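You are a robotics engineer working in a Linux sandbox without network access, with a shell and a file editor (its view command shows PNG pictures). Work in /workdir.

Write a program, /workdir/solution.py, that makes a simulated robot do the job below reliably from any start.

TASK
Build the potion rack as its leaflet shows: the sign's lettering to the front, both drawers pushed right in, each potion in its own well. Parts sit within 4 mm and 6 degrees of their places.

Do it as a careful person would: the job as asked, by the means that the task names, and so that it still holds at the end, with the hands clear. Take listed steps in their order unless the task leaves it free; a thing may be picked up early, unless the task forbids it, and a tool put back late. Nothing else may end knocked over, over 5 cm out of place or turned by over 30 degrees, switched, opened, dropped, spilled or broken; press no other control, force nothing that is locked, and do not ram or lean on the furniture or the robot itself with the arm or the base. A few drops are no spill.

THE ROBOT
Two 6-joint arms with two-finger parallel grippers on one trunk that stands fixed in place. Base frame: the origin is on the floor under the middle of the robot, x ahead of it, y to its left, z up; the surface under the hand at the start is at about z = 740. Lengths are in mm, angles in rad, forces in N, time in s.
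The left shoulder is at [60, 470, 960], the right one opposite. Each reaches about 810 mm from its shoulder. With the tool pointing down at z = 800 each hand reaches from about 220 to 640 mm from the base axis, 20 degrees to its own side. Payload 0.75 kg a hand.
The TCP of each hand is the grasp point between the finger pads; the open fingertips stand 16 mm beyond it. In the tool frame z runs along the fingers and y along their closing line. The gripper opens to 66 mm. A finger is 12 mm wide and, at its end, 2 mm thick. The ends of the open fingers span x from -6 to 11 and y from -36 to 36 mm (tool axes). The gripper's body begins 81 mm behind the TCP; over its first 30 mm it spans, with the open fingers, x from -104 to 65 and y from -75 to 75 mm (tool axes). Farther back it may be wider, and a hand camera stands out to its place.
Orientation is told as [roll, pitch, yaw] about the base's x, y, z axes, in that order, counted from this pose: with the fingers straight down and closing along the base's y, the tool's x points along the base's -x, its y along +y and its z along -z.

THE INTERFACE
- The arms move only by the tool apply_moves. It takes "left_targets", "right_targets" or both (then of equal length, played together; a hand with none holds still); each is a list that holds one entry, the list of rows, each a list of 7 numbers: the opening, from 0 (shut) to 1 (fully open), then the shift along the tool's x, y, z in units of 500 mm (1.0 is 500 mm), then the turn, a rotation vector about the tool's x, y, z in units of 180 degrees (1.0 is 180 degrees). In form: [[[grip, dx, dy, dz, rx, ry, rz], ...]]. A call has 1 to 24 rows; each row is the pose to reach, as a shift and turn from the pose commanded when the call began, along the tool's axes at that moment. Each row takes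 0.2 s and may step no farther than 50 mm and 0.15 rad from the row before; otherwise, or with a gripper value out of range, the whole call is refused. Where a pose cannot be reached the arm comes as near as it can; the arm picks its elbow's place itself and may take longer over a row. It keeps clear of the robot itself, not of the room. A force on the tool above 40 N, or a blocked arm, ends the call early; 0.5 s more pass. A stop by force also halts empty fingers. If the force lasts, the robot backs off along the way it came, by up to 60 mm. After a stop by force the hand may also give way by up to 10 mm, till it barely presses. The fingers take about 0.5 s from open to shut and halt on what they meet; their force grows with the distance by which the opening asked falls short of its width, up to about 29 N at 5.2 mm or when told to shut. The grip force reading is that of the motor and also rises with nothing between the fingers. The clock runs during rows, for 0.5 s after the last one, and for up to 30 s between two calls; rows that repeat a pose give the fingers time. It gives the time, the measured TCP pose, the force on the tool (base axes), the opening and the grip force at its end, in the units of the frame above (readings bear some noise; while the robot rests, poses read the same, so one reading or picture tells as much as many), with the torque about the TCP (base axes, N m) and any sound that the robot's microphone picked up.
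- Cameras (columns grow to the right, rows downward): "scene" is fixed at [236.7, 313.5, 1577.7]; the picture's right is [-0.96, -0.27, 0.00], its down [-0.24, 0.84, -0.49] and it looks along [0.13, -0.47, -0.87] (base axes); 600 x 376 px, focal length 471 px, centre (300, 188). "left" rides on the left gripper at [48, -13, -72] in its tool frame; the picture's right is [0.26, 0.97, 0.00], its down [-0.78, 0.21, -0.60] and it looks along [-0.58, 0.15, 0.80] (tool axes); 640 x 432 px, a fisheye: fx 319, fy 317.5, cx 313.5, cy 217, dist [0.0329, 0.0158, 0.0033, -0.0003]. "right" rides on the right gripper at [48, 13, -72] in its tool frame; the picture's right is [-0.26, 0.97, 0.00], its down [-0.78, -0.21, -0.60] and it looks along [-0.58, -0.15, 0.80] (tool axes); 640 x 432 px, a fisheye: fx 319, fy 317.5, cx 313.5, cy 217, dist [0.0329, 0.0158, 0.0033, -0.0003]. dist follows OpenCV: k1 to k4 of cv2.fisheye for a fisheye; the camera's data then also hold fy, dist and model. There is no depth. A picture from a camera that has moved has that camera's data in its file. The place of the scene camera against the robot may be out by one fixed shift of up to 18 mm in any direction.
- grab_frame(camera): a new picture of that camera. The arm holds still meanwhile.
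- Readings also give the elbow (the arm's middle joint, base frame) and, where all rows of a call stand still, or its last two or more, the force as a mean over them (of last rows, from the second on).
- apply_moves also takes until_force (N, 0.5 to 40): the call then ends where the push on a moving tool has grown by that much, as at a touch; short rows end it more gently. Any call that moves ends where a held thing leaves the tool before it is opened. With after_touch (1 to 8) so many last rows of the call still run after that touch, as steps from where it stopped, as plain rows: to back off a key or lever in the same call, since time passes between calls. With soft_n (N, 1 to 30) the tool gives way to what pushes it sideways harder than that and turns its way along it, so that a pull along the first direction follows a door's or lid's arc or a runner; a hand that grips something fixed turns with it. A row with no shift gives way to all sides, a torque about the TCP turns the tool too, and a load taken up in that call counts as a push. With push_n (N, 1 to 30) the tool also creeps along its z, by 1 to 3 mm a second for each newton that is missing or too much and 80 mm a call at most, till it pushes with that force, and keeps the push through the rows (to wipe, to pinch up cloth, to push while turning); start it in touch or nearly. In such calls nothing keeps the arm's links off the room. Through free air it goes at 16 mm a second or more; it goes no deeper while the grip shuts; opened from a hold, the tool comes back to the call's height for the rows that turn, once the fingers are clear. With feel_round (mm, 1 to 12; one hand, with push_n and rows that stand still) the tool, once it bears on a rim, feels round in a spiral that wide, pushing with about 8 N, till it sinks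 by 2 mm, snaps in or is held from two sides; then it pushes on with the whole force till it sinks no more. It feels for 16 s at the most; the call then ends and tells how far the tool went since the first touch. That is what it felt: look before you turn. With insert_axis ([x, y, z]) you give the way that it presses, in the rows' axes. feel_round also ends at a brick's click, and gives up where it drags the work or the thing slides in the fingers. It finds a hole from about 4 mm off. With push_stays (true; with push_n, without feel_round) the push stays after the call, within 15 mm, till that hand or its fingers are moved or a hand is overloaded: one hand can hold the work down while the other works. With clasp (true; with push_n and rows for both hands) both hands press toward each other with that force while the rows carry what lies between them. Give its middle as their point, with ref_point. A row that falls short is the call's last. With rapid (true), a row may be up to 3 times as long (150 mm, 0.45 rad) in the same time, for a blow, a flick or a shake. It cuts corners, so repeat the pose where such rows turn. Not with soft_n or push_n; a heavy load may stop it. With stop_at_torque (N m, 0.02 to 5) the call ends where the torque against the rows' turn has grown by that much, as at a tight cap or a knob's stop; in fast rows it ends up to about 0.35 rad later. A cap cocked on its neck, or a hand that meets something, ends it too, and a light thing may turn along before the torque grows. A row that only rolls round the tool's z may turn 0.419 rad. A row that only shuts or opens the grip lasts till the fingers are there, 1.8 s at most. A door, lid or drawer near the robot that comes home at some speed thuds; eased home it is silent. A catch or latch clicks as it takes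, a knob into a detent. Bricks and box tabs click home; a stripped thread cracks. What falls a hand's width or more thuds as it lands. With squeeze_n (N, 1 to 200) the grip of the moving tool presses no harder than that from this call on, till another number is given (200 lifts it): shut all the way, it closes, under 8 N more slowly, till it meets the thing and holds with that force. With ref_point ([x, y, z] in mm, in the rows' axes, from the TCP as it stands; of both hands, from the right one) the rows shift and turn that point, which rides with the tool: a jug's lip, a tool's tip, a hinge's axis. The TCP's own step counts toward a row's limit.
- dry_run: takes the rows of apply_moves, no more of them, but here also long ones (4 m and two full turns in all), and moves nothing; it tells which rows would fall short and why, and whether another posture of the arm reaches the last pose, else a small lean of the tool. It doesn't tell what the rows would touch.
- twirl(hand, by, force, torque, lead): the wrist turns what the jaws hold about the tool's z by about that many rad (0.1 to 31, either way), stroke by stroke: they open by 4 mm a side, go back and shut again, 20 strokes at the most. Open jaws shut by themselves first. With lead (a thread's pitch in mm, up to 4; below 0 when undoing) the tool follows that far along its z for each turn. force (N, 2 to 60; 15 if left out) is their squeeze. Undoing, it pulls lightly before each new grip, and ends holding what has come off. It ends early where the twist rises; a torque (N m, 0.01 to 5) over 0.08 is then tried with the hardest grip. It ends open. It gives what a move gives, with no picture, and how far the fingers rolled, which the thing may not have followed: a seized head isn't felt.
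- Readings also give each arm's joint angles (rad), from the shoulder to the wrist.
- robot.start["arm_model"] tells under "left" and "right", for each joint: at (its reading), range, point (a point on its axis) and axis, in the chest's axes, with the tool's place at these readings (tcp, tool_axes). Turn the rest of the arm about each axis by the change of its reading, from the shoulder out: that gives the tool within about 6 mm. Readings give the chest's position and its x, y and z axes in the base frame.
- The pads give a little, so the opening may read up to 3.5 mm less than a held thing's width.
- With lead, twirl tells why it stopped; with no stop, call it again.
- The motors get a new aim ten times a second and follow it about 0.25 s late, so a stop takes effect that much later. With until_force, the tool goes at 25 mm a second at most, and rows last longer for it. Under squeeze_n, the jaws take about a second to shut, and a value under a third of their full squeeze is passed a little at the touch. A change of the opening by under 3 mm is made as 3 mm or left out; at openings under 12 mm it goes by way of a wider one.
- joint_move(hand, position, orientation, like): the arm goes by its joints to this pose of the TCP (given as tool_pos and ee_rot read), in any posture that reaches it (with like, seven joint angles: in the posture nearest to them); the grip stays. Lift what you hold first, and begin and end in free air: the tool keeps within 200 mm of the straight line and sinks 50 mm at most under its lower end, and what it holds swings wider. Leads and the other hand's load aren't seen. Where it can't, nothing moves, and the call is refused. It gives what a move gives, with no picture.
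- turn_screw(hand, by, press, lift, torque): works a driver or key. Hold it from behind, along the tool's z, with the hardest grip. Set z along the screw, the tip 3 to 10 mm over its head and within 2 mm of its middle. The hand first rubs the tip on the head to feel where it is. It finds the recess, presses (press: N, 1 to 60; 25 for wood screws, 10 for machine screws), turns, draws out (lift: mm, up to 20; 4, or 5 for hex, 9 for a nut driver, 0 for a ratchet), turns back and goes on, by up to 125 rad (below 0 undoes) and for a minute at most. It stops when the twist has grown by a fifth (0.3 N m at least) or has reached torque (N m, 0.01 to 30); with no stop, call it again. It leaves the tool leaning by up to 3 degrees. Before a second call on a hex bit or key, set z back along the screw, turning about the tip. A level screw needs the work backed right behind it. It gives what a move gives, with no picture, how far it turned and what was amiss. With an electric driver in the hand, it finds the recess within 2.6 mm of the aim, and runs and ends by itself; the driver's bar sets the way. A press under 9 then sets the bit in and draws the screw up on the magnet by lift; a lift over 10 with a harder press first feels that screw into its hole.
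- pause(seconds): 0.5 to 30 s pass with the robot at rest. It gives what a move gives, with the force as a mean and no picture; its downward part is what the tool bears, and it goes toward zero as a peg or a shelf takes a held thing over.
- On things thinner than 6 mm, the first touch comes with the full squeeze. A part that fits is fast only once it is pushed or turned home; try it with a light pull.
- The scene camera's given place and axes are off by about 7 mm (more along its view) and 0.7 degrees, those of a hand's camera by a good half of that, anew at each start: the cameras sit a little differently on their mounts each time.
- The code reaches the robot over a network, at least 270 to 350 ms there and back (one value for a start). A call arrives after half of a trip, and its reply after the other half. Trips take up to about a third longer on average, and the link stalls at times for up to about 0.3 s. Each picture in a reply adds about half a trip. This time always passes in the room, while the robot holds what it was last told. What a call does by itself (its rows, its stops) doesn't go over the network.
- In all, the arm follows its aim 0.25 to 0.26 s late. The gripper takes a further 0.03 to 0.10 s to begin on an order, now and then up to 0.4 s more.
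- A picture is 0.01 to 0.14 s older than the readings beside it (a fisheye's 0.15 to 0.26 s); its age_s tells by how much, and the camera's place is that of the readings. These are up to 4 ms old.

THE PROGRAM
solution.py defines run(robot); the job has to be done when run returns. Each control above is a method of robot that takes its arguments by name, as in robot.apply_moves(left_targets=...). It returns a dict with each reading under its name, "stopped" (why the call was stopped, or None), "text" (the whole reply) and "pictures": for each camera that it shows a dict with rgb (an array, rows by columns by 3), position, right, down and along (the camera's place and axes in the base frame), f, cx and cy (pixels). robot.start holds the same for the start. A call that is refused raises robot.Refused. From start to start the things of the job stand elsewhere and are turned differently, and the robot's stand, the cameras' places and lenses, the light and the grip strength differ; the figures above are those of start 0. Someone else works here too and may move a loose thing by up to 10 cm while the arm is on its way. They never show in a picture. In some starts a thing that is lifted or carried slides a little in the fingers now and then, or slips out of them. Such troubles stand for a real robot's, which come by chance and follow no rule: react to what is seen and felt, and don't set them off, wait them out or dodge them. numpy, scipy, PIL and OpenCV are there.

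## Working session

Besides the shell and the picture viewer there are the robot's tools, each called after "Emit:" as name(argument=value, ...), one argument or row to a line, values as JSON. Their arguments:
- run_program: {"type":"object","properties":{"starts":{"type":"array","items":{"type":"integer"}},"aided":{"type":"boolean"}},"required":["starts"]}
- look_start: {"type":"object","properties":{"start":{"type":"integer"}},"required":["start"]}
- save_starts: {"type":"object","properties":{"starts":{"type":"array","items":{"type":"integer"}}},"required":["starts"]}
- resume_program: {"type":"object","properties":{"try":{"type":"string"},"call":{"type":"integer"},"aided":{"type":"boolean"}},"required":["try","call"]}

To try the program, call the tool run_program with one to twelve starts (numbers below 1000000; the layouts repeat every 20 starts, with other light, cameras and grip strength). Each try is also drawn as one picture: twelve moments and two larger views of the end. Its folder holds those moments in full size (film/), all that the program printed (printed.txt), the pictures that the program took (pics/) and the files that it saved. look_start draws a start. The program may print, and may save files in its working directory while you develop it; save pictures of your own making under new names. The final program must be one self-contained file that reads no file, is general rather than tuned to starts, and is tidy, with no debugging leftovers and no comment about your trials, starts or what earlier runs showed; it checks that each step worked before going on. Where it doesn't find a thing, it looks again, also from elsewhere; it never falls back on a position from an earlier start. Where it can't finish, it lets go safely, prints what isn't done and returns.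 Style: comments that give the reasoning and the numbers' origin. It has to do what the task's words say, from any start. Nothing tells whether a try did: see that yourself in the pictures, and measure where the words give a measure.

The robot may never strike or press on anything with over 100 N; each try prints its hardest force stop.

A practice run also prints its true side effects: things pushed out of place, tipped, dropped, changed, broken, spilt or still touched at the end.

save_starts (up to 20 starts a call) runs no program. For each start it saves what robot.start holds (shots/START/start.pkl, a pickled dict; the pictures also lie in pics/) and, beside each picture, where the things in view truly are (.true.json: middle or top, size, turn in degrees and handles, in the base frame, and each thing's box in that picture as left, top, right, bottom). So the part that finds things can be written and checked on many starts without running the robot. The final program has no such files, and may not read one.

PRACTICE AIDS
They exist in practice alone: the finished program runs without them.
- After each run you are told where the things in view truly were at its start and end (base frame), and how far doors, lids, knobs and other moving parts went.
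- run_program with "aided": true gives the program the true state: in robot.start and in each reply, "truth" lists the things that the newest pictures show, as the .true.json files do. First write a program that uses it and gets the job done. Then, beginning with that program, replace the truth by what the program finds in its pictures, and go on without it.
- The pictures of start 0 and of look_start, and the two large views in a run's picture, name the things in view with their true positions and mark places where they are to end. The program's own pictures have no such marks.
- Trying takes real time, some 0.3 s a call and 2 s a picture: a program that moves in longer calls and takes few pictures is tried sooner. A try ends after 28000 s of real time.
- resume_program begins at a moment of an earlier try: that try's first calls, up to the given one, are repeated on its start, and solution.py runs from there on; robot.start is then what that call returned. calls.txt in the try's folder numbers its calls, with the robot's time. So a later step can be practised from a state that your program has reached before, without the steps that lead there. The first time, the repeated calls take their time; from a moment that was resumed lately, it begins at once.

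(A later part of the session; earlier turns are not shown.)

```bash
cd /workdir && cat src/i_act.py src/l_stock.py src/m_job.py
```

```text
from h_places import *

# ----------------------------------------------------------------------------
# Taking a part, passing it on and setting it down
# ----------------------------------------------------------------------------


def travel(bench, arm, tool):
    """Brings the hand to a true pose along a path that clears everything."""
    arm.resync()
    path = plan_path(bench, arm, arm.error.joints_for(tool))
    if path is None:
        raise Mishap(f"no free path for the {arm.name} arm")
    arm.trim[:] = 0
    arm.play(path)


def park(bench, arm):
    """High and off to its own side, out of the other arm's way and of the scene camera's view."""
    parked = pose(arm.kinematics.shoulder + (250, -20 * arm.kinematics.hand_sign, 60), FINGERS_DOWN)
    if apart(arm.hand.pose, parked)[0] > 60:
        travel(bench, arm, parked)


def viewpoint(bench, arm, target, direction, distance):
    """The rating and the tool's pose for a view of the target from about that direction and distance."""
    random = np.random.default_rng(0)
    directions = unit(unit(np.asarray(direction, float)) + random.normal(0, 0.25, (60, 3)) * np.linspace(0, 1.5, 60)[:, None])
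    cameras = []
    for along in directions:
        right = unit(np.cross(along, (0.1, 1, 0)))
        camera = pose(target - along * distance, np.column_stack([right, np.cross(along, right), along]))
        cameras += [camera @ turn(EZ, roll) for roll in range(0, 360, 20)]
    # The fingers fill the lower half of the picture, so the target is put 15 degrees above the middle.
    tools = np.array(cameras) @ turn(EX, -15) @ inv(arm.camera.local)
    flaws = posture_flaw(arm, tools) + 10 * (1 - np.array(cameras)[:, :3, 2] @ directions[0])
    for k in np.argsort(flaws)[:40]:
        if flaws[k] < np.inf and room_at(bench, arm, arm.error.joints_for(tools[k])) > 22:
            return flaws[k], tools[k]
    return np.inf, None


def sight(bench, arm, part):
    bench.look(arm, part)
    if part.doubtful:
        raise Mishap(f"the {part.name} isn't where it was")


def close_on(bench, part, hold):
    """Comes at the part along the fingers, checking its place twice on the way, and shuts them on it."""
    arm, grasp = hold.arm, hold.grasp

    def tool(back):
        return part.pose @ hold.twin @ grasp.tool @ shift(z=-back)

    arm.opening = grasp.wide
    part.failures[arm, grasp] += 1  # until it has worked
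    planned = tool(0)
    travel(bench, arm, tool(STAND_OFF))
    for _ in range(2):
        sight(bench, arm, part)
        moved_off = max(np.divide(apart(planned, tool(0)), (8, 8))) > 1
        if part.parent is None and (moved_off or any(other.doubtful for other in bench.parts)):
            raise Mishap(f"things have moved, so the grasp of the {part.name} has to be planned anew")
        if not part.seen:
            raise Mishap(f"the {arm.name} hand's camera can't see the {part.name}")
        arm.settle(tool(NEAR_OFF), 1.5, 1.0, 3)
    arm.move(tool(0), 8)
    if apart(arm.hand.pose, tool(0))[0] < 6:
        arm.settle(tool(0), 1.5, 1.0, 2)
        arm.grip(0)
    if not grasp.fits(arm.width):
        arm.grip(min(arm.width + 6, grasp.wide))
        arm.move(arm.hand.pose @ shift(z=-STAND_OFF), 10)
        raise Mishap(f"the fingers missed the {part.name}")
    part.failures[arm, grasp] -= 1


def hold_fast(part, hold):
    arm = hold.arm
    arm.held, arm.grasp = part, hold.grasp
    part.attach(arm.hand, hold.grasp.tool, PINCH)
    if part.place:
        part.place.part = part.place = None


def has_slid(arm):
    """Whether the part has left its planned grasp by more than the plan's clearances allow. If so, notes the real one."""
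    grasp, real = arm.grasp, inv(arm.held.local)
    if max(np.divide(apart(grasp.tool, real), (4, 5))) < 1:
        return False
    arm.grasp = Grasp(real, grasp.width, grasp.flaw, grasp.seating_flaw)
    return True


def let_go(arm):
    """Opens the fingers a little and draws them back the way they came."""
    part, where = arm.held, arm.held.pose
    arm.held = None
    if part.parent is arm.hand:
        part.lay(where, 1.5, 2)
    arm.grip(arm.grasp.loose)
    arm.move(arm.hand.pose @ shift(z=-STAND_OFF), 10)


def pick_up(bench, part, hold):
    arm = hold.arm
    park(bench, bench.other(arm))
    close_on(bench, part, hold)
    part.origin = part.pose
    hold_fast(part, hold)
    arm.move(shift(z=LIFT) @ arm.hand.pose, 8)
    sight(bench, arm, part)


def hand_over(bench, part, giver, taker, meeting):
    travel(bench, giver, meeting @ inv(part.local))
    sight(bench, giver, part)
    part.doubt = part.doubt + spread(3, 1, shift(*part.shape.middle))  # the two hands' errors differ by about so much
    close_on(bench, part, taker)
    hold_fast(part, taker)
    let_go(giver)
    sight(bench, taker.arm, part)
    park(bench, giver)


def put_down(bench, arm, spot):
    part = arm.held
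    travel(bench, arm, shift(z=LIFT) @ spot @ inv(part.local))
    sight(bench, arm, part)
    arm.move(shift(z=6) @ spot @ inv(part.local), 10)
    postures = arm.line(spot @ inv(part.local), 2)
    arm.play(postures)
    arm.play(postures[-1:], force=-2 * EZ)
    let_go(arm)
    part.lay(shift(z=spot[2, 3] - part.pose[2, 3]) @ part.pose, 2, 3)
    sight(bench, arm, part)


def lower_to_touch(arm):
    """Lowers a held part, however it sits in the fingers, until it bears on something, and lets go."""
    try:
        arm.move(shift(z=BOARD_LEVEL - arm.hand.pose[2, 3]) @ arm.hand.pose, 4, until_force=8)
    except Mishap:
        pass  # that was the touch
    let_go(arm)
from k_seat import *

# ----------------------------------------------------------------------------
# Taking stock: at the start, and after every mishap
# ----------------------------------------------------------------------------

# Points in the plinth's frame and the directions from which to look at them. The first two show the two
# groups of parts, and with the rest the views take in the whole board and the bench beside it.
ROUND = (((0, 200, 30), (0.5, 0, -1)), ((-10, -220, 0), (0.5, 0, -1)), ((-100, -60, 0), (0, 0, -1)),
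         ((-10, -220, 0), (0.2, 0.6, -1)), ((60, -120, 0), (0.2, 0.3, -1)), ((-80, -360, 0), (0, 0, -1)),
         ((-100, 100, 0), (0, 0, -1)), ((0, 200, 30), (0.3, -0.6, -1)), ((60, 120, 0), (0.2, -0.3, -1)), ((-40, 360, 0), (0, 0, -1)))


def go_to_see(bench, arms, target, direction, distance=320):
    """Brings the best placed of these hands to a view of the target. Gives that arm, or None if none can."""
    options = [(*viewpoint(bench, arm, target, direction, distance), arm) for arm in arms if not arm.held]
    _, tool, arm = min(options, key=lambda option: option[0])
    if tool is None:
        return None
    park(bench, bench.other(arm))
    arm.opening = OPENING
    travel(bench, arm, tool)
    return arm


def find_rack(bench):
    """Anchors the frame on the plinth and tells each arm where it stands against it. Gives the two views."""
    views = []
    for arm in bench.arms[::-1]:
        picture, elsewhere = bench.robot.start["pictures"][arm.name], [(0, 0), (-60, -120), (-60, 120), (60, -200), (60, 200)]
        bench.calibrate_camera(arm, picture)
        seen = None if arm.aim_is_exact else see_plinth(arm, bench.view(arm, picture))  # once it has moved, that picture is stale
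        while seen is None:
            if not elsewhere:
                raise Stuck(f"the {arm.name} hand's camera doesn't find the plinth")
            if go_to_see(bench, [arm], apply(bench.plinth.pose, (*elsewhere.pop(0), 0)), (0.4, 0, -1), 360):
                picture = bench.picture(arm)
                seen = see_plinth(arm, bench.view(arm, picture))
        if not views:
            bench.plinth.local = shift(*seen[:2, 3], BOARD_LEVEL) @ turn(EZ, np.arctan2(seen[1, 0], seen[0, 0]) / DEG)
        arm.error.unanchor(bench.plinth.pose[:3, 3])
        arm.error.learn(arm.q, bench.plinth.pose @ inv(seen) @ arm.hand.pose, spread(3, 0.5))
        views.append(bench.look(arm, picture=picture))
    return views


def seek(bench, search, part, tumbled, reach):
    """Tries the part's last pose and the rails, and then the bench within reach (mm) of where it was."""
    area = bench.plinth.pose[:2, 3] + np.array([(-230, -460), (190, 460)])
    likely = [(bench.board.pose @ shift(x, y) @ turn(EZ, yaw + half), 1)
              for name, x, y, yaw, _ in RAILS for half in (0, 180) if name == part.name]
    if part.drift is not None:
        middle = apply(part.pose, part.shape.middle)[:2]
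        area = np.clip(middle + [[-reach], [reach]], *area)
        likely = [(part.pose, 4)] + [(where, lean) for where, lean in likely if within(area, where[:2, 3])]
    elif search.find(part, likely):
        return True
    rests = [np.eye(4)] + TUMBLES[part.kind] * tumbled
    leans = [0] + [12] * tumbled  # a fallen part may lie across a rail or another part
    return search.find(part, likely + [guess for lean in leans for guess in search.suggestions(part.name, area, rests, lean)])


def find_missing(bench, views=()):
    """Looks from ever more places until all parts are known: round where a part was, then all over the bench."""
    views, first_time = list(views), not bench.parts
    sights = [(apply(part.pose, part.shape.middle), direction) for part in bench.missing[:1] if not first_time
              for direction in ((0.3, 0, -1), (0.4, 0.6, -1), (0.4, -0.6, -1))]
    sights += [(apply(bench.plinth.pose, target), direction) for target, direction in ROUND]
    for count, (target, direction) in enumerate(sights, 1):
        arm = go_to_see(bench, bench.arms, target, direction)
        views = views[-4:] + ([bench.look(arm)] if arm else [])
        if arm and count >= 2:
            search = Search(views, bench.board, [body for body in bench.things[1:] if body.parent is None])
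            for part in list(bench.missing):
                if seek(bench, search, part, not first_time or count > 4, 170 if count <= 3 else 1000):
                    bench.missing.remove(part)
                    bench.parts.append(part)
            if not bench.missing:
                return
    raise Mishap("can't find the " + " and the ".join(part.name for part in bench.missing))


def get_clear(bench, arm):
    """Draws a hand that is close to things away from them, by whichever way leaves it the most room."""
    if room_at(bench, arm, arm.q) < 10:
        back, options = -arm.hand.pose[:3, 2], []
        for direction in (EZ, back, unit(EZ + back), -EX) if arm.held else (back, unit(EZ + back), EZ):
            goal = shift(*40 * direction) @ arm.hand.pose
            if arm.kinematics.stretch(arm.kinematics.tool(arm.error.joints_for(goal))) < 602:
                options.append((sum(min(room_at(bench, arm, q), 10) for q in arm.line(goal, 6)) - len(options), goal))
        if options:
            arm.trim[:] = 0
            arm.move(max(options, key=lambda option: option[0])[1], 8)


def find_in_hand(bench, arm):
    """Finds a part that has swung round in the fingers, for which it takes the other hand's view from the side."""
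    part, other = arm.held, bench.other(arm)
    if arm.hand.pose[2, 3] < BOARD_LEVEL + 170:  # its far end may still rest on something
        arm.play(np.linspace(arm.q, raised(arm, arm.q, 90), 10)[1:])
    bench.parts.remove(part)
    views = [bench.look(arm)]
    bench.parts.append(part)
    middle, across = apply(arm.hand.pose, PINCH), arm.hand.pose[:3, 1]
    outward = unit(middle - other.kinematics.shoulder)
    options = [viewpoint(bench, other, middle, outward + side * across, distance) for side in (1, -1) for distance in (240, 320, 420)]
    _, tool = min(options, key=lambda option: option[0])
    if tool is not None:
        other.opening = OPENING
        travel(bench, other, tool)
        bench.parts.remove(part)
        views.append(bench.look(other))
        bench.parts.append(part)
    pinch, before = arm.grasp.tool @ shift(*PINCH), part.local
    part.local = inv(arm.grasp.tool)
    count, share = refit(part, views, bench.bodies, spread((3, 1, 3), (2, 6, 2), pinch), spread((5, 0, 5), (0, 35, 0), pinch), 60)
    park(bench, other)
    if count < 20 or share < 0.6:
        part.local = before
        raise Mishap(f"can't make out how the {part.name} sits in the fingers")
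    part.attach(arm.hand, inv(part.local), PINCH)
    part.doubtful = False


def take_stock(bench):
    """Finds out what the hands still hold, gets them clear, and finds again whatever isn't where it was."""
    for arm in bench.arms:
        part = arm.held
        if part:
            arm.grip(0)
            if not arm.grasp.fits(arm.width):
                print(f"the {part.name} has slipped out")
                arm.held, part.doubtful = None, True
                part.lay(shift(z=BOARD_LEVEL - apply(part.pose, part.shape.corners)[:, 2].min()) @ part.pose, 5, 5)
        get_clear(bench, arm)
        if arm.held:
            part.doubt = 9 * part.drift
            bench.look(arm, part)
            if part.doubtful:
                find_in_hand(bench, arm)
            has_slid(arm)
    for part in [part for part in bench.parts if part.doubtful and part.parent is None]:
        bench.lose(part)
    if bench.missing:
        find_missing(bench)
from l_stock import *

# ----------------------------------------------------------------------------
# The job
# ----------------------------------------------------------------------------


def sits(part, place):
    """Well inside the task's 4 mm and 6 degrees, which leaves room for the pictures' error."""
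    relative = inv(place.plinth.pose @ place.local) @ part.pose
    off = np.linalg.norm(apply(relative, part.shape.middle) - part.shape.middle)
    turned = min(apart(twin, relative)[1] for twin in symmetries_of(part.name))
    if part.kind == "potion":
        turned = np.arccos(min(relative[2, 2], 1)) / DEG
    return off < 2.8 and turned < 4.5


def in_bay(part, place):
    off = to_twist(inv(place.pose) @ part.pose)
    return part.kind == "drawer" and (np.abs(off + (25, 0, 0, 0, 0, 0)) < (30, 6, 3, 0.1, 0.1, 0.2)).all()


def measure(bench, part, views):
    """Measures a part in the rack without taking for granted that it sits: a wedged one looks much the same."""
    middle = shift(*part.shape.middle)
    count, share = refit(part, views, bench.things, spread(2, 2, middle), spread(2.5, 5, middle), 7)
    part.doubtful = count >= 20 and share < 0.45
    part.lay(part.pose, 1, 1)


def look_at_rack(bench, arms, target, side):
    """A view from the front and from one side, as a list that is empty if no hand gets there."""
    arm = go_to_see(bench, arms, target, (1, 0.6 * side, -1), 240)
    return [bench.look(arm)] if arm else []


def sits_from_two_sides(bench, part, place):
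    views, arm = [bench.last_view], min(bench.arms, key=lambda arm: apart(arm.hand.pose, place.pose)[0])
    views += look_at_rack(bench, [arm], apply(part.pose, part.shape.middle), arm.kinematics.hand_sign)
    measure(bench, part, views)
    return sits(part, place) and not part.doubtful


def settle_in(part, place):
    """From now on the part counts as built in."""
    part.relabel(min(symmetries_of(part.name), key=lambda twin: apart(part.pose @ twin, place.pose)[1]))
    place.part, part.place = part, place
    part.keep_to_place()


def advance(bench, places):
    """Takes the next step toward filling one of these open places: the one that is easiest to fill."""
    held = [arm.held for arm in bench.arms if arm.held]
    pairs = [(part, place) for place in places for part in held or bench.parts if part.name == place.name and not part.place]
    for part, place in pairs * (not held):
        if sits(part, place):
            return settle_in(part, place) if sits_from_two_sides(bench, part, place) else None
        if in_bay(part, place):
            return push_drawer(bench, part, place)
    options = [(route, part, place) for part, place in pairs if (route := plan_route(bench, part, place))]
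    if not options:
        raise Stuck(f"there is no way to bring the {places[0].title} to its place")
    route, part, place = min(options, key=lambda option: option[0].flaw)
    arm = route.first.arm
    if not held:
        pick_up(bench, part, route.first)
        if has_slid(arm):
            return
    if route.seat:
        seat(bench, part, route.seat, place)
    elif route.taker:
        hand_over(bench, part, arm, route.taker, route.meeting)
    else:
        put_down(bench, arm, route.spot)


def inspect(bench, places):
    """Measures the finished rack afresh from two sides. Gives the places whose parts don't sit."""
    middle, faulty = apply(bench.plinth.pose, (-10, 0, 80)), []
    views = look_at_rack(bench, bench.arms, middle, 1) + look_at_rack(bench, bench.arms, middle, -1)
    for place in places:
        part = place.part
        measure(bench, part, views)
        if part.doubtful or not sits(part, place):
            faulty.append(place)
        else:
            part.keep_to_place()
    return faulty


def build(bench, steps):
    """Works through the leaflet's steps. After a mishap it takes stock and goes on from what it finds."""
    everywhere, tries = sum(steps, []), collections.Counter()
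    find_missing(bench, find_rack(bench))
    while True:
        places = next(filter(None, ([place for place in step if not place.part] for step in steps)), [])
        # A part takes up to five turns of this loop when all goes well; twenty leave room for several mishaps.
        tries[tuple(places)] += 1
        if tries[tuple(places)] > (20 if places else 4):
            raise Stuck("too many tries")
        try:
            take_stock(bench)
            if places:
                advance(bench, places)
                continue
            faulty = inspect(bench, everywhere)
        except Mishap as mishap:
            print(mishap)
            continue
        for place in faulty:
            place.part.place = place.part = None
        if any(place.name in ("side", "divider", "tread") for place in faulty):
            raise Stuck("a part with others built round it isn't seen to sit")
        if not faulty:
            return


def withdraw(bench):
    """Sets down whatever is still held, if possible where it was taken from, and takes the hands away."""
    for arm in bench.arms:
        for action in (lambda: get_clear(bench, arm), lambda: arm.held and put_down(bench, arm, arm.held.origin),
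                       lambda: arm.held and lower_to_touch(arm), lambda: park(bench, arm)):
            try:
                action()
            except Mishap as mishap:
                print(mishap)


def run(robot):
    bench = Bench(robot)
    steps = leaflet_steps(bench.plinth)
    try:
        build(bench, steps)
    except (Stuck, Mishap) as reason:
        print("giving up:", reason)
    withdraw(bench)
    undone = [place.title for step in steps for place in step if not place.part]
    print("not in place: " + ", ".join(undone) if undone else "the rack is built")
```

```bash
cd /workdir && cat src/f_plan.py src/g_route.py
```

```text
from e_bench import *

# ----------------------------------------------------------------------------
# Grasps, clearances and paths
# ----------------------------------------------------------------------------

PINCH = np.array([4.4, 0, 11])  # the middle of the patch with which the fingertips hold, in the tool's frame
FAR = 25.0  # gaps beyond this aren't worked out


def gap(shape, where, other, other_where):
    """The distance between two shapes; below 0 where they overlap."""
    relative, least = inv(other_where) @ where, FAR
    if np.linalg.norm(apply(relative, shape.middle) - other.middle) < shape.radius + other.radius + FAR:
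        for a, b, a_in_b in (shape, other, relative), (other, shape, inv(relative)):
            points = apply(a_in_b, a.wires)
            points = points[((points > b.low - FAR) & (points < b.high + FAR)).all(1)]
            least = min(least, b.gaps(points).min(initial=FAR))
    return least


@functools.lru_cache(None)
def hand_shape(hand_sign, opening):
    fingers = [moved(shift(y=side * opening / 2), solid) for side in (-1, 1) for solid in sum(finger_solids(side), [])]
    return Shape([], fingers + palm_solids(hand_sign))


class Grasp:
    """The tool's pose in a part's frame. flaw rates it for carrying, seating_flaw for fitting the part in."""

    def __init__(self, tool, width, flaw, seating_flaw):
        self.tool, self.width, self.flaw, self.seating_flaw = tool, width, flaw, seating_flaw
        self.pinch = apply(tool, PINCH)
        self.wide, self.loose = int(min(width + 18, OPENING)), int(min(width + 8, OPENING))

    def fits(self, width):
        """The pads give, so the opening reads up to 3.5 mm less than the part's width."""
        return max(self.width - 4, 0.6) < width < self.width + 2.5


# Where each kind of part can be pinched: the point, the closing line, the width, and the two flaws.
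# Only one of the places that a part's symmetry makes alike is listed.
NEVER = np.inf
PINCHES = {
    "side": [((x, 0, z), EY, 8, flaw, seating) for x, z, flaw, seating in (
        (-42, 36, 0.8, 3), (-22, 38, 0.5, 1), (-4, 40, 0.1, 0), (0, 56, 0, 0.4), (2, 78, 0, 1.5), (20, 44, 0, 0.9),
        (22, 76, 0, 2), (44, 40, 0.3, 3), (44, 70, 0.2, 4), (44, 105, 0.2, 8), (44, 138, 0.3, NEVER))]
    + [((44, y, z), EX, 24, 2 + abs(y) / 3, NEVER) for y in (-3, 0, 3) for z in (112, 135)]
    + [((-46, y, 32), EZ, 36, 3.5, NEVER) for y in (-3, 3)],
    "divider": [((x, 0, z), EY, 8, 0, seating) for x, z, seating in ((0, 32, 0), (-11, 32, 0.6), (-24, 34, 2.5))]
    + [((x, y, z), EZ, width, 3, NEVER) for x, z, width in ((-29, 31.5, 35), (-10, 24.5, 49)) for y in (-3, 3)],
    "tread": [((0, y, 9), EX, 42, y / 100, y / 25) for y in (0, 10, 20, 35)]
    + [((0, 66, 9), EX, 42, 0.8, NEVER), ((0, 76, 7), EZ, 14, 1, NEVER), ((-12, 0, 7), EZ, 14, 1, 3), ((0, 50, 5), EX, 42, 1.5, NEVER)],
    "sign": [((0, y, z), EX, 6, abs(y) / 80, abs(y) / 60)
             for y, z in ((0, 27), (-24, 26), (24, 26), (-48, 25), (48, 25), (-72, 22), (72, 22))]
    + [((x, y, width / 2), EZ, width, 3, NEVER) for x in (-3.5, 3.5) for y, width in ((-42, 38), (0, 40), (42, 38))],
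    "drawer": [((-19, 0, 21), EY, 57, 0.2, 0), ((6, 0, 21), EY, 57, 0, 3)]
    + [((-27.5, y, 27), EX, 5, 0.5, 0.5) for y in (-15, 15)] + [((6, y, 23), EY, 3, 1, NEVER) for y in (-27, 27)]
    + [((6, y, 15.5), EZ, 31, 2, NEVER) for y in (-25, 25)],
    "potion": [((0, 0, 21), EY, 22, 0, 0), ((0, 0, 44), EY, 9.4, 1, 2)],
}
SYMMETRIES = {"divider": 2, "tread": 2, "potion": 24}  # turns about z that leave a part the same


def pinching(point, across, angles):
    """The tool's poses that shut on a point along a line, coming at it from these angles round that line."""
    for angle, sign in itertools.product(angles, (1, -1)):
        along = rot(across * angle * DEG) @ np.roll(across, 1)
        yield pose(point, np.column_stack([np.cross(sign * across, along), sign * across, along])) @ shift(*-PINCH)


@functools.lru_cache(None)
def grasps_of(name):
    """All ways of coming at the pinches in which the hand clears the part itself."""
    found, shape = [], SHAPES[name]
    for point, across, width, *flaws in PINCHES[name.split()[-1]]:
        # The upper tread goes in between the posts, where a few degrees count.
        for tool in pinching(point, across, np.arange(0, 360, 7.5 if name == "tread" else 15)):
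            grasp = Grasp(tool, width, *flaws)
            room = min(gap(hand_shape(0, grasp.wide), tool @ shift(z=-back), shape, np.eye(4)) for back in (0, 20, 45))
            if room > 3.5 and gap(hand_shape(0, int(width + 3)), tool, shape, np.eye(4)) > 0.3:
                found.append(grasp)
    if name == "tread":
        # With one finger in a well, the hand stays in front of the posts and can lean, which gives more reach.
        found += [Grasp(tool, 11.5, 1.5, 2) for y in (-WELL_Y, WELL_Y)
                  for tool in pinching((-15.2, y, 13), EX, (250, 255, 270, 285, 290))]
    return found


def symmetries_of(name):
    count = SYMMETRIES.get(name.split()[-1], 1)
    return [turn(EZ, 360 * k / count) for k in range(count)]


def posture_flaw(arm, tools):
    """Rates the postures for a stack of tool poses; infinite where the arm can't work in them."""
    tools = shift(*-arm.error.state[12:15]) @ tools
    q = arm.kinematics.joints(tools) - arm.error.state[:6]
    stretch, wrist = arm.kinematics.stretch(tools), q[..., 4] / DEG
    margin = np.minimum(q - arm.kinematics.limits[:, 0], arm.kinematics.limits[:, 1] - q).min(-1)
    # The arm is straight at 606 mm. A straight wrist is singular, and a folded one nears the forearm.
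    flaw = (np.maximum(stretch - 555, 0) / 25) ** 2 + (np.maximum(45 - wrist, 0) / 12) ** 2
    flaw = flaw + (np.maximum(wrist - 92, 0) / 12) ** 2 + 0.1 * q[..., 3] ** 2 + 0.03 * q[..., 5] ** 2
    return np.where((stretch < 598) & (wrist > 22) & (wrist < 112) & (margin > 0.12), flaw, np.inf)


def crowding(arm, opening, tools, obstacles):
    """Rates how near the hand comes to the obstacles in these poses; infinite where it would touch."""
    shape, flaw = hand_shape(arm.kinematics.hand_sign, opening), 0.0
    for body in obstacles:
        where = body.pose
        least = min(gap(shape, tool, body.shape, where) for tool in tools)
        if least < 1:
            return np.inf
        # Within 3.5 mm the hand's error may make it graze, which is harmless on the board and the plinth.
        nearness = (max(12 - least, 0) / 5) ** 2 + 3 * max(3.5 - least, 0)
        flaw += nearness * (0.3 if body.name in ("board", "plinth") else 1)
    return flaw


def forearm_points(arm, q):
    points = arm.kinematics.frames(q + arm.error.state[:6])[0] + arm.error.state[12:15]
    return np.linspace(points[2], points[3], 8)


def room_at(bench, arm, q):
    """The least gap between the arm, with what it holds, and all else."""
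    tool, other = arm.error.true_pose(q), bench.other(arm)
    moving = [(hand_shape(arm.kinematics.hand_sign, int(max(arm.opening, arm.width))), tool)]
    if arm.held:
        moving.append((arm.held.shape, tool @ arm.held.local))
    obstacles = bench.obstacles(arm.held) + other.bodies
    least = min(gap(*mover, body.shape, body.pose) for mover in moving for body in obstacles)
    # A forearm is taken as 40 mm in radius.
    own, others = forearm_points(arm, q), forearm_points(other, other.q)
    least = min([least, np.linalg.norm(own[:, None] - others, axis=2).min() - 80]
                + [shape.gaps(apply(inv(where), others)).min() - 40 for shape, where in moving]
                + [body.shape.gaps(apply(inv(body.pose), own)).min() - 40 for body in obstacles])
    return least


def raised(arm, q, height):
    """The posture so much higher, drawn in toward the shoulder as far as the reach asks for."""
    tool = shift(z=height) @ arm.kinematics.tool(q)
    inward = unit((arm.kinematics.shoulder - apply(tool, (0, 0, -HAND))) * (1, 1, 0))
    for _ in range(30):
        if arm.kinematics.stretch(tool) > 590:
            tool = shift(*8 * inward) @ tool
    return arm.kinematics.joints(tool)


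def plan_path(bench, arm, goal):
    """Postures, one to a row, that lead to the goal posture: straight if there is room, else over the top."""
    def spaced(*corners):
        path = []
        for a, b in zip(corners, corners[1:]):
            steps = int(np.abs((b - a) / (0.05, 0.05, 0.07, 0.1, 0.1, 0.12)).max()) + 1
            path.extend(np.linspace(a, b, steps + 1)[1:])
        return path

    def has_room(path, wanted):
        # Near its two ends, a path needn't have more room than the ends have.
        for k in random.permutation(len(path)):
            needed = min(wanted, ends[0] - 1 + 2 * k, ends[1] - 1 + 2 * (len(path) - 1 - k))
            if path[k][4] < 0.25 or room_at(bench, arm, path[k]) < needed:
                return False
        return True

    random, start = np.random.default_rng(0), arm.q
    ends = room_at(bench, arm, start), room_at(bench, arm, goal)
    heights = sorted(itertools.product((0, 50, 110, 180), repeat=2), key=sum)
    for wanted, strays in (20, 0), (20, 1), (12, 0), (12, 3), (6, 3):
        for (first, last), _ in itertools.product(heights, range(max(strays, 1))):
            corners = [start] + [raised(arm, start, first)] * (first > 0) + [raised(arm, goal, last)] * (last > 0) + [goal]
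            if strays:
                k = 1 + (first > 0)
                corners.insert(k, (corners[k - 1] + corners[k]) / 2 + random.normal((0, -0.3, 0, 0, 0, 0), (0.25, 0.2, 0.25, 0.4, 0.3, 0.7)))
            limits = arm.kinematics.limits
            if all(((q > limits[:, 0]) & (q < limits[:, 1])).all() for q in corners[1:]) and has_room(spaced(*corners), wanted):
                return spaced(*corners)
    return None
from f_plan import *

# ----------------------------------------------------------------------------
# Which hand takes a part how, and whether it has to change hands on the way
# ----------------------------------------------------------------------------

LIFT = 35.0  # clears the 12 mm rails and the 14 mm slots with room to spare
STAND_OFF = 60.0  # from so far back along the fingers the camera has the whole pinch in view
NEAR_OFF = 26.0  # the last stop: the fingertips are still outside the part
PEEP = 50  # an opening at which the camera sees well between the fingers
STANDS_ALONE = ("tread", "drawer", "potion")


class Hold:
    """An arm with a grasp. The part is relabelled by twin, one of its symmetries; way is how it is fitted in."""

    def __init__(self, flaw, arm, grasp, twin=np.eye(4), way=None):
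        self.flaw, self.arm, self.grasp, self.twin, self.way = flaw, arm, grasp, twin, way


def best_holds(bench, part, where, pairs, ways, opening):
    """For each pair of arm and grasp, the best twin and way at this pose of the part; best first.

    A way's steps are displacements, in the part's axes: the hand carries the part through them, and it
    comes or goes with open fingers at the last one.
    """
    obstacles, holds = bench.obstacles(part), []
    options = list(itertools.product(symmetries_of(part.name), ways))
    twins = np.array([twin for twin, _ in options])
    passing = np.array([[where @ step for step in way.steps] for _, way in options])
    backs = np.array([shift(z=-back) for back in (0, 25, STAND_OFF)])
    for arm, grasp in pairs:
        tools = twins @ grasp.tool
        carried = passing @ tools[:, None]
        free = carried[:, -1:] @ backs
        flaws = posture_flaw(arm, np.concatenate([free, carried[:, :-1]], 1))
        flaws = (flaws.max(1) + flaws[:, 0]) / 2 + [way.flaw(arm, apply(twin, grasp.pinch)) for twin, way in options]
        best = Hold(np.inf, arm, grasp)
        for k in np.argsort(flaws)[:12]:
            if flaws[k] < best.flaw - 0.1:
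                flaw = flaws[k] + crowding(arm, getattr(grasp, opening), free[k], obstacles)
                if flaw < best.flaw:
                    flaw += crowding(arm, int(grasp.width), carried[k, :-1], obstacles) / 2
                if flaw < best.flaw:
                    best = Hold(flaw, arm, grasp, *options[k])
        if best.flaw < np.inf:
            best.flaw += 1.5 * part.failures[arm, grasp]
            holds.append(best)
    return sorted(holds, key=lambda hold: hold.flaw)


class Upward:
    def __init__(self, where):
        self.steps = [inv(where) @ shift(z=LIFT) @ where, np.eye(4)]

    def flaw(self, arm, pinch):
        return 0.0


def pickups(bench, part, where, pairs=None):
    pairs = pairs or list(itertools.product(bench.arms, grasps_of(part.name)))
    holds = best_holds(bench, part, where, pairs, [Upward(where)], "wide")
    for hold in holds:
        hold.flaw += hold.grasp.flaw
    return sorted(holds, key=lambda hold: hold.flaw)


def seatings(bench, part, place, pairs):
    pairs = [(arm, grasp) for arm, grasp in pairs if grasp.seating_flaw < NEVER]
    holds = best_holds(bench, part, place.pose, pairs, place.ways, "loose")
    for hold in holds:
        hold.flaw += hold.grasp.seating_flaw
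    return sorted(holds, key=lambda hold: hold.flaw)


def meeting(bench, part, giver, taker, twin):
    """The best pose of the part in the air for passing it on, with its flaw; None if the hands would clash."""
    given, taken = giver.grasp.tool, twin @ taker.grasp.tool
    hands = [hand_shape(hold.arm.kinematics.hand_sign, hold.grasp.wide) for hold in (giver, taker)]
    room = min(gap(hands[0], given @ shift(z=-a), hands[1], taken @ shift(z=-b)) for a, b in ((0, 0), (25, 0), (0, 25)))
    if room < 12 or given[:3, 2] @ taken[:3, 2] > 0.45:
        return None
    # The hands come from their own sides. The turn about the line between them and the place are free.
    across = unit(given[:3, 2] - taken[:3, 2]) * giver.arm.kinematics.hand_sign
    other = unit(np.cross(across, np.roll(given[:3, 1], 1) + 0.1 * given[:3, 0]))
    centred = inv(pose((given[:3, 3] + taken[:3, 3]) / 2, np.column_stack([other, across, np.cross(other, across)])))
    wheres = np.array([shift(x, y, z) @ turn(EX, roll) @ turn(EY, angle) @ centred
                       for x, y, z, roll, angle in itertools.product((300, 360, 420), (-60, 0, 60), (900, 950, 1000),
                                                                     (-25, 0, 25), range(0, 360, 30))])
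    flaws = (wheres[:, 2, 3] - 900) / 500 + (max(20 - room, 0) / 5) ** 2
    for hold, tool in (giver, given), (taker, taken):
        flaws = flaws + np.maximum(*(posture_flaw(hold.arm, wheres @ tool @ shift(z=-back)) for back in (0, STAND_OFF)))
    for k in np.argsort(flaws)[:60]:
        moving = [(part.shape, wheres[k])] + [(hand, wheres[k] @ tool @ shift(z=-back))
                                              for hand, tool in zip(hands, (given, taken)) for back in (0, STAND_OFF)]
        if flaws[k] < np.inf and all(gap(*mover, body.shape, body.pose) >= FAR for mover in moving for body in bench.obstacles(part)):
            return flaws[k], wheres[k]
    return None


def free_spots(bench, part):
    """Upright poses on the board that leave the part well clear of all else, the handiest first."""
    yaws = {"tread": (0, 30, 60, 90, 120, 150), "drawer": (0, 60, -60)}.get(part.name, (0,))
    spots = [bench.board.pose @ shift(x, y) @ turn(EZ, yaw)
             for x in range(-155, 0, 15) for y in range(-300, 301, 30) for yaw in yaws]
    spots.sort(key=lambda spot: np.hypot(spot[0, 3] - 330, spot[1, 3]))
    board = bench.board.shape
    for spot in spots:
        corners = apply(inv(bench.board.pose) @ spot, part.shape.corners)[:, :2]
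        if ((corners > board.low[:2] + 3) & (corners < board.high[:2] - 3)).all() and all(
                gap(part.shape, spot, body.shape, body.pose) > 18 for body in bench.things[1:] if body is not part):
            if gap(part.shape, shift(z=4) @ spot, board, bench.board.pose) > 3.9:
                yield spot


class Route:
    """The next moves for a part: its first hold, then straight to its seat, to the other hand or to a spot."""

    def __init__(self, flaw, first, seat=None, taker=None, meeting=None, spot=None):
        self.flaw, self.first, self.seat, self.taker, self.meeting, self.spot = flaw, first, seat, taker, meeting, spot


def direct_route(firsts, seats):
    seat_of = {(seat.arm, seat.grasp): seat for seat in seats}
    routes = [Route(first.flaw + seat.flaw, first, seat=seat) for first in firsts if (seat := seat_of.get((first.arm, first.grasp)))]
    return min(routes, key=lambda route: route.flaw, default=Route(np.inf, None))


def route_by_spot(bench, part, firsts, seats, best):
    """Improves on the best route by setting the part down and taking it anew."""
    def leg(holds, spot):
        before = {(hold.arm, hold.grasp): hold for hold in holds}
        return min(((there.flaw + before[there.arm, there.grasp].flaw, before[there.arm, there.grasp], there.twin)
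                    for there in pickups(bench, part, spot, list(before))), key=lambda one: one[0], default=(np.inf,) * 3)

    if part.kind in STANDS_ALONE and best.flaw > firsts[0].flaw + seats[0].flaw + 3:
        firsts, seats = ([hold for arm in bench.arms for hold in [h for h in holds if h.arm is arm][:count]]
                         for holds, count in ((firsts, 8 if best.first else 40), (seats, 8)))
        for spot in itertools.islice(free_spots(bench, part), 30):
            flaw, first, twin = leg(firsts, spot)
            if flaw + seats[0].flaw + 3 < best.flaw and (flaw := flaw + leg(seats, spot)[0] + 3) < best.flaw:
                best = Route(flaw, first, spot=spot @ twin)
    return best


def route_by_hands(bench, part, firsts, seats, best):
    """Improves on the best route by passing the part to the other hand. That counts as a larger flaw than a spot."""
    pairs = sorted((first.flaw + seat.flaw + 4, k, n) for k, first in enumerate(firsts[:150]) for n, seat in enumerate(seats)
                   if first.arm is not seat.arm)
    twins, met = symmetries_of(part.name), 0
    for flaw, k, n in pairs[:3000]:
        for twin in twins[::max(len(twins) // 4, 1)] if flaw < best.flaw and met < 25 else ():
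            found = meeting(bench, part, firsts[k], seats[n], twin)
            met += found is not None
            if found and flaw + found[0] < best.flaw:
                best = Route(flaw + found[0], firsts[k], taker=Hold(0.0, seats[n].arm, seats[n].grasp, twin), meeting=found[1])
    return best


def best_route(bench, part, firsts, seats):
    return route_by_hands(bench, part, firsts, seats, route_by_spot(bench, part, firsts, seats, direct_route(firsts, seats)))


def relay_route(bench, part, firsts, seats):
    """The last resort: the other hand takes the part anyhow, so long as a route leads on from there."""
    best, met = Route(np.inf, None), 0
    takers = [(first, Hold(first.flaw + grasp.flaw + 1.5 * part.failures[bench.other(first.arm), grasp], bench.other(first.arm), grasp, twin))
              for first in firsts[:12] for grasp in grasps_of(part.name) for twin in symmetries_of(part.name)[:2]]
    for k in np.argsort([taker.flaw for _, taker in takers] + RANDOM.uniform(0, 2, len(takers)))[:1500]:
        first, taker = takers[k]
        found = meeting(bench, part, first, taker, taker.twin)
        if found and taker.flaw + found[0] + 4 < best.flaw:
            flaw, met = found[0] + 4 + best_route(bench, part, [taker], seats).flaw, met + 1
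            if flaw < best.flaw:
                best = Route(flaw, first, taker=taker, meeting=found[1])
            if met >= (6 if best.first else 25):
                break
    return best


def plan_route(bench, part, place):
    """The best route from where the part is, lying or held, or None."""
    pairs = list(itertools.product(bench.arms, grasps_of(part.name)))
    held = [(arm, arm.grasp) for arm in bench.arms if arm.held is part]
    firsts = [Hold(0.0, *pair) for pair in held] or pickups(bench, part, part.pose)
    seats = seatings(bench, part, place, pairs + held)
    for plan in (best_route, relay_route) if firsts and seats else ():
        route = plan(bench, part, firsts, seats)
        if route.first:
            return route
    return None
```

```bash
cd /workdir && cat exp/dev.py && sed -n 1,246p src/b_shapes.py | grep -n -A22 "def side_solids\|def divider_solids\|def plinth_solids\|def finger_solids"
```

```text
import pickle, time, traceback, builtins, sys, os
np.set_printoptions(precision=1,suppress=True,linewidth=200)
LOG=open('log.txt','w')
def log(*a): builtins.print(*a,file=LOG,flush=True)
def print(*a): builtins.print(f'[{DEV["calls"]}]',*a);log(f'[{DEV["calls"]}] !!',*a)
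def P(x,y,z,r=0,p=0,w=0): return shift(x,y,z)@turn(EZ,w)@turn(EY,p)@turn(EX,r)@pose(axes=FINGERS_DOWN)
def tw(T): t=to_twist(T);return np.r_[t[:3],t[3:]/DEG]
def overlay(view,edges,scale=1.5):
    im=cv2.resize(np.clip(view.rgb[...,::-1],0,255).astype('u1'),None,fx=scale,fy=scale,interpolation=cv2.INTER_CUBIC)
    if edges is not None and len(edges.owner):
        off=edges.offsets();pl,w,_=edges.match(off,0.8)
        for p,ww in zip(edges.pixels+off[:,None]*edges.across,w):
            cv2.circle(im,tuple(((p+.5)*scale*16-8).astype(int)),16,(255,255,0) if ww>0.45 else (255,0,255),-1,cv2.LINE_AA,4)
    return im[::-1,::-1].copy() if view.bend is not None else im
DEV=dict(n=0,calls=0,truth=None,fit=None,P=None,seen={})
KIND={'stepped side':'side','drawer divider':'divider','bottle tread':'tread','herb drawer':'drawer','potions sign':'sign'}
def truthpose(t): return shift(t['centre'][0],t['centre'][1],t['foot_top_z'][0])@turn(EZ,t['yaw']+90)
def _truth(T):
    DEV['truth']=T
    for t in T:
        if t['name']=='potion rack plinth': DEV['P']=truthpose(t)
class Spy:
    def __init__(s,robot): s.robot=robot;s.start=robot.start;s.Refused=robot.Refused;_truth(robot.start.get('truth') or [])
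    def __getattr__(s,name):
        def call(**k):
            try: r=getattr(s.robot,name)(**k)
            except s.Refused as e: print('REFUSED',name,e);raise
            DEV['calls']+=1;DEV['reply']=r
            if r.get('truth'): _truth(r['truth'])
            if 'out of reach' in r.get('text',''): log('   SHORT',[l for l in r['text'].split('\n') if 'out of reach' in l])
            if r.get('stopped'): log('   STOPPED',DEV['calls'],r['stopped'])
            for l in r.get('text','').split('\n'):
                if 'sound' in l.lower() or 'heard' in l.lower(): log('   SOUND',DEV['calls'],l)
            return r
        return call
def after(cls,name,fn):
    old=getattr(cls,name)
    def new(self,*a,**k):
        r=old(self,*a,**k);fn(self,r,*a,**k);return r
    setattr(cls,name,new)
def announce(name,fn):
    old=globals()[name]
    def new(*a,**k):
        log(f'[{DEV["calls"]}] {name}',fn(*a,**k));return old(*a,**k)
    globals()[name]=new
def _note(self,r,reply):
    q=np.delete(reply[self.name+'_joint angles'],2)
    if np.abs(q-self.q).max()>0.05: print('POSTURE DIFFERS',q.tolist(),self.q.round(3).tolist())
after(Arm,'note',_note)
_keep=Bench.keep
def keep(self,arm,fit):
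    DEV['fit']=fit
    for e in fit.edges: cv2.imwrite(f'fit{DEV["calls"]:04d}.jpg',overlay(e.view,e),[cv2.IMWRITE_JPEG_QUALITY,85])
    DEV['before']=arm.error.true_pose(arm.q);DEV['raw']={p:p.pose for p in self.parts};_keep(self,arm,fit)
Bench.keep=keep
def terr(b,part):
    T=[t for t in DEV['truth'] or [] if KIND.get(t['name'],t['name'])==part.name]
    if not T or DEV['P'] is None: return ''
    c=apply(DEV['P']@inv(b.plinth.pose)@part.pose,part.shape.middle);t=min(T,key=lambda t:np.linalg.norm(t['centre']-c));return f' err{c-t["centre"]}'
def _look(self,ok,arm,part=None,picture=None):
    f=DEV['fit'];S=lambda *p:'%d,%.2f'%f.support(*p)
    s=f'   look{DEV["calls"]} {arm.name[0]} marks={S(*self.landmarks)} hand{tw(inv(DEV["before"])@arm.hand.pose)}'
    if part:
        s+=f' {part.name}={S(part)}'
        if part.parent is arm.hand: s+=f' w={arm.width} slid{np.array(apart(arm.grasp.tool,inv(part.local)))}'
        s+=f' at{tw(inv(self.plinth.pose)@part.pose)}'+terr(self,part)
    log(s,*[f'{p.name}:{S(p)}' for p in self.parts if p is not part and f.misses(p,0.5,15)],*['DOUBT:'+p.name for p in self.parts if p.doubtful])
after(Bench,'look',_look)
after(Seating,'lean',lambda self,r,*a,**k:log(f'      lean{DEV["calls"]} cmd{self.command} now{self.displacement} F{self.arm.force} depth {self.depth(self.displacement):.1f}'))
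after(Seating,'run',lambda self,r:(log if r else print)('    seating',self.place.title,'->',r,self.displacement))
_sweep=Seating.sweep
def sweep(self,*a): log('    sweep',a,self.displacement);return _sweep(self,*a)
Seating.sweep=sweep
def desc(h,where=None):
    g=h.grasp;s=f"{h.arm.name[0].upper()} {h.flaw:.1f} p{g.pinch.round()}"
    if where is not None:
        T=where@h.twin@g.tool;s+=f" z{(T[:3,2]*10).round()} cam{(T[:3,0]*10).round()} str{h.arm.kinematics.stretch(T):.0f}"
    return s.replace('. ',' ').replace('.]',']').replace('  ',' ')
announce('pick_up',lambda b,p,h:f'{p.name} {desc(h,p.pose)}')
announce('seat',lambda b,p,h,pl:f'{pl.title} {desc(h,pl.pose)} pivot{h.way.pivot} entry{h.way.entry}')
announce('hand_over',lambda b,p,g,t,m:f'{p.name} {m[:3,3]} {desc(t,m)}')
announce('put_down',lambda b,a,s:tw(s))
announce('push_drawer',lambda b,d,pl:pl.title)
announce('find_missing',lambda b,v=():[p.name for p in b.missing])
announce('settle_in',lambda p,pl:f'{pl.title} {tw(inv(pl.plinth.pose@pl.local)@p.pose)}')
announce('inspect',lambda b,pl:'')
announce('find_in_hand',lambda b,a:a.held.name)
_refit=refit
def refit(part,views,bodies,doubt,strays,count):
    t=time.time();a=part.pose;r=_refit(part,views,bodies,doubt,strays,count)
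    if count>4: log(f'   refit {part.name} {len(views)} views %d,%.2f moved{tw(inv(a)@part.pose)}{terr(DEV["bench"],part)} {time.time()-t:.0f}s'%r)
    return r
after(Bench,'view',lambda self,r,*a,**k:DEV.update(bench=self))
_seek=seek
def seek(b,s,p,*a):
    t=time.time();r=_seek(b,s,p,*a);log(f'   seek {p.name} {a} {r} {tw(inv(b.plinth.pose)@p.pose) if r else ""}{terr(b,p) if r else ""} {time.time()-t:.0f}s');return r
seek.__name__='seek'
_sits=sits
def sits(p,pl):
    r=_sits(p,pl);o=tw(inv(pl.plinth.pose@pl.local)@p.pose)
    if np.abs(o[:3]).max()<15: log('   sits',pl.title,r,o)
    return r
after(Fit,'run',lambda self,r,**k:DEV.update(last=self))
class Pk(pickle.Pickler):
    def persistent_id(s,o):
        if isinstance(o,(Spy,View)): return ('robot',0)
        if isinstance(o,Shape):
            for k,v in {**SHAPES,**FINGER_SHAPES}.items():
                if v is o: return ('shape',k)
    def reducer_override(s,o):
        if isinstance(o,type) and o.__module__==Bench.__module__ and o.__name__ in globals(): return eval,('__import__("builtins").CLASSES["%s"]'%o.__name__,)
        return NotImplemented
builtins.CLASSES=globals()
def checkpoint(b):
    with open(f'state{DEV["calls"]}.pkl','wb') as f: Pk(f).dump((b,DEV['calls'],DEV['P']))
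def restore(robot,path):
    class Up(pickle.Unpickler):
        def persistent_load(s,p): return robot if p[0]=='robot' else {**SHAPES,**FINGER_SHAPES}[p[1]]
    b,DEV['calls'],DEV['P']=Up(open(path,'rb')).load()
    steps=leaflet_steps(b.plinth);places={p.title:p for s in steps for p in s}
    for p in b.parts:
        if p.place: p.place=places[p.place.title];p.place.part=p
    return b,steps
_stock=take_stock
def take_stock(b):
    if DEV.get('ck')!=DEV['calls']: checkpoint(b);DEV['ck']=DEV['calls'];log('== checkpoint',DEV['calls'])
    return _stock(b)
RESUME=None
_run=run
def run(robot):
    global Bench,leaflet_steps,find_rack,find_missing
    t0=time.time();robot=Spy(robot)
    try:
        if RESUME:
            b,steps=restore(robot,RESUME);fm=find_missing
            find_rack=lambda b:'skip';find_missing=lambda b,v=():None if v=='skip' else fm(b,v)
            HOOK(b,steps) if 'HOOK' in globals() else None
            try: build(b,steps)
            except (Stuck,Mishap) as e: print('giving up',e)
            withdraw(b)
        else: _run(robot)
    except Exception: print(traceback.format_exc()[-1500:])
    print('real %.0f s'%(time.time()-t0))
138:def plinth_solids():
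139-    """Three slots take the plates' tabs, and a rib stops the drawers."""
140-    patch = PLINTH_TOP, PLINTH_TOP + PATCH
141-    return [box((-80, 80), (-95, 95), (0, PLINTH_TOP), "plinth"),
142-            box((23, 28), (-58, 58), (PLINTH_TOP, 30), "plinth"),
143-            box(about(-13, 44 + PLAY), about(0, PLATE + PLAY), patch, "slot"),
144-            *(box(about(5, 70 + PLAY), about(y, PLATE + PLAY), patch, "slot") for y in (-SIDE_Y, SIDE_Y))]
145-
146-
147:def side_solids():
148-    """The tab, two steps and the post, then the treads' two pegs and the prongs of the sign's fork."""
149-    outline = (((-36, 34), (0, 14)), ((-56, -12), (14, 50)), ((-12, 32), (14, 92)), ((32, 56), (14, 152)),
150-               ((-42, -28), (50, 62)), ((2, 16), (92, 104)), ((32, 40.6), (152, 164)), ((47.4, 56), (152, 164)))
151-    return [box(x, about(0, PLATE), z, "green") for x, z in outline]
152-
153-
154:def divider_solids():
155-    return [box((-22, 22), about(0, PLATE), (0, 14), "green"), box((-35, 35), about(0, PLATE), (14, 49), "green")]
156-
157-
158-def tread_solids():
159-    top, bottom = (14, 14 + PATCH), (-PATCH, 0)
160-    return [box((-21, 21), (-83, 83), (0, 14), "wood"),
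161-            *(box(about(0, 14 + PLAY), about(y, PLATE + PLAY), z, "hole")
162-              for y in (-SIDE_Y, SIDE_Y) for z in (top, bottom)),
163-            *(lathe([(11.8, z) for z in top], "well", (0, y), 12) for y in (-WELL_Y, WELL_Y))]
164-
165-
166-def sign_solids():
167-    """The top is half an ellipse. Two notches straddle the sides' posts."""
168-    angles = np.linspace(0, np.pi, 11)
169-    outline = [(88, 8), *zip(88 * np.cos(angles), 25.5 + 14.5 * np.sin(angles)), (-88, 8)]
170-    notch = about(SIDE_Y, PLATE + PLAY)
171-    return [([(-3, y, z) for y, z in outline], [(3, y, z) for y, z in outline], "sign"),
172-            *(box((-3, 3), y, (0, 8), "sign") for y in ((-88, -notch[1]), (-notch[0], notch[0]), (notch[1], 88))),
173-            box((-3 - PATCH, -3), (-55, 55), (5, 32), "label")]
174-
175-
176-def drawer_solids():
--
230:def finger_solids(side):
231-    """One finger in the tool's frame with the gripper shut: the measured wedge and the rough rest."""
232-    def ring(x, y, z):
233-        return [(a, side * b, c) for a, b, c in box(x, y, (z, z), "black")[0]]
234-
235-    end, middle = ring((-0.6, 9.3), (-0.3, 1.3), 16), ring((-13.2, 16.8), (3.1, 15.9), -20)
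236-    knuckle = ring((-27, 27), (5, 27), -50)
237-    return [(end, middle, "black")], [(middle, knuckle, "black"),
238-                                      (ring((-31, 33), (5, 29), -50), ring((-31, 33), (5, 29), -81), "black")]
239-
240-
241-def palm_solids(hand_sign):
242-    """Crossbar, wrist, the large camera block and the small camera, in the tool's frame."""
243-    return [box((-36, 26), (-75, 75), (-112, -81), "black"),
244-            box((-36, 32), (-30, 30), (-225, -112), "black"),
245-            box((-106, -36), (-34, 34), (-138, -86), "black"),
246-            box((26, 66), about(13 * hand_sign, 26), (-98, -70), "black")]
```

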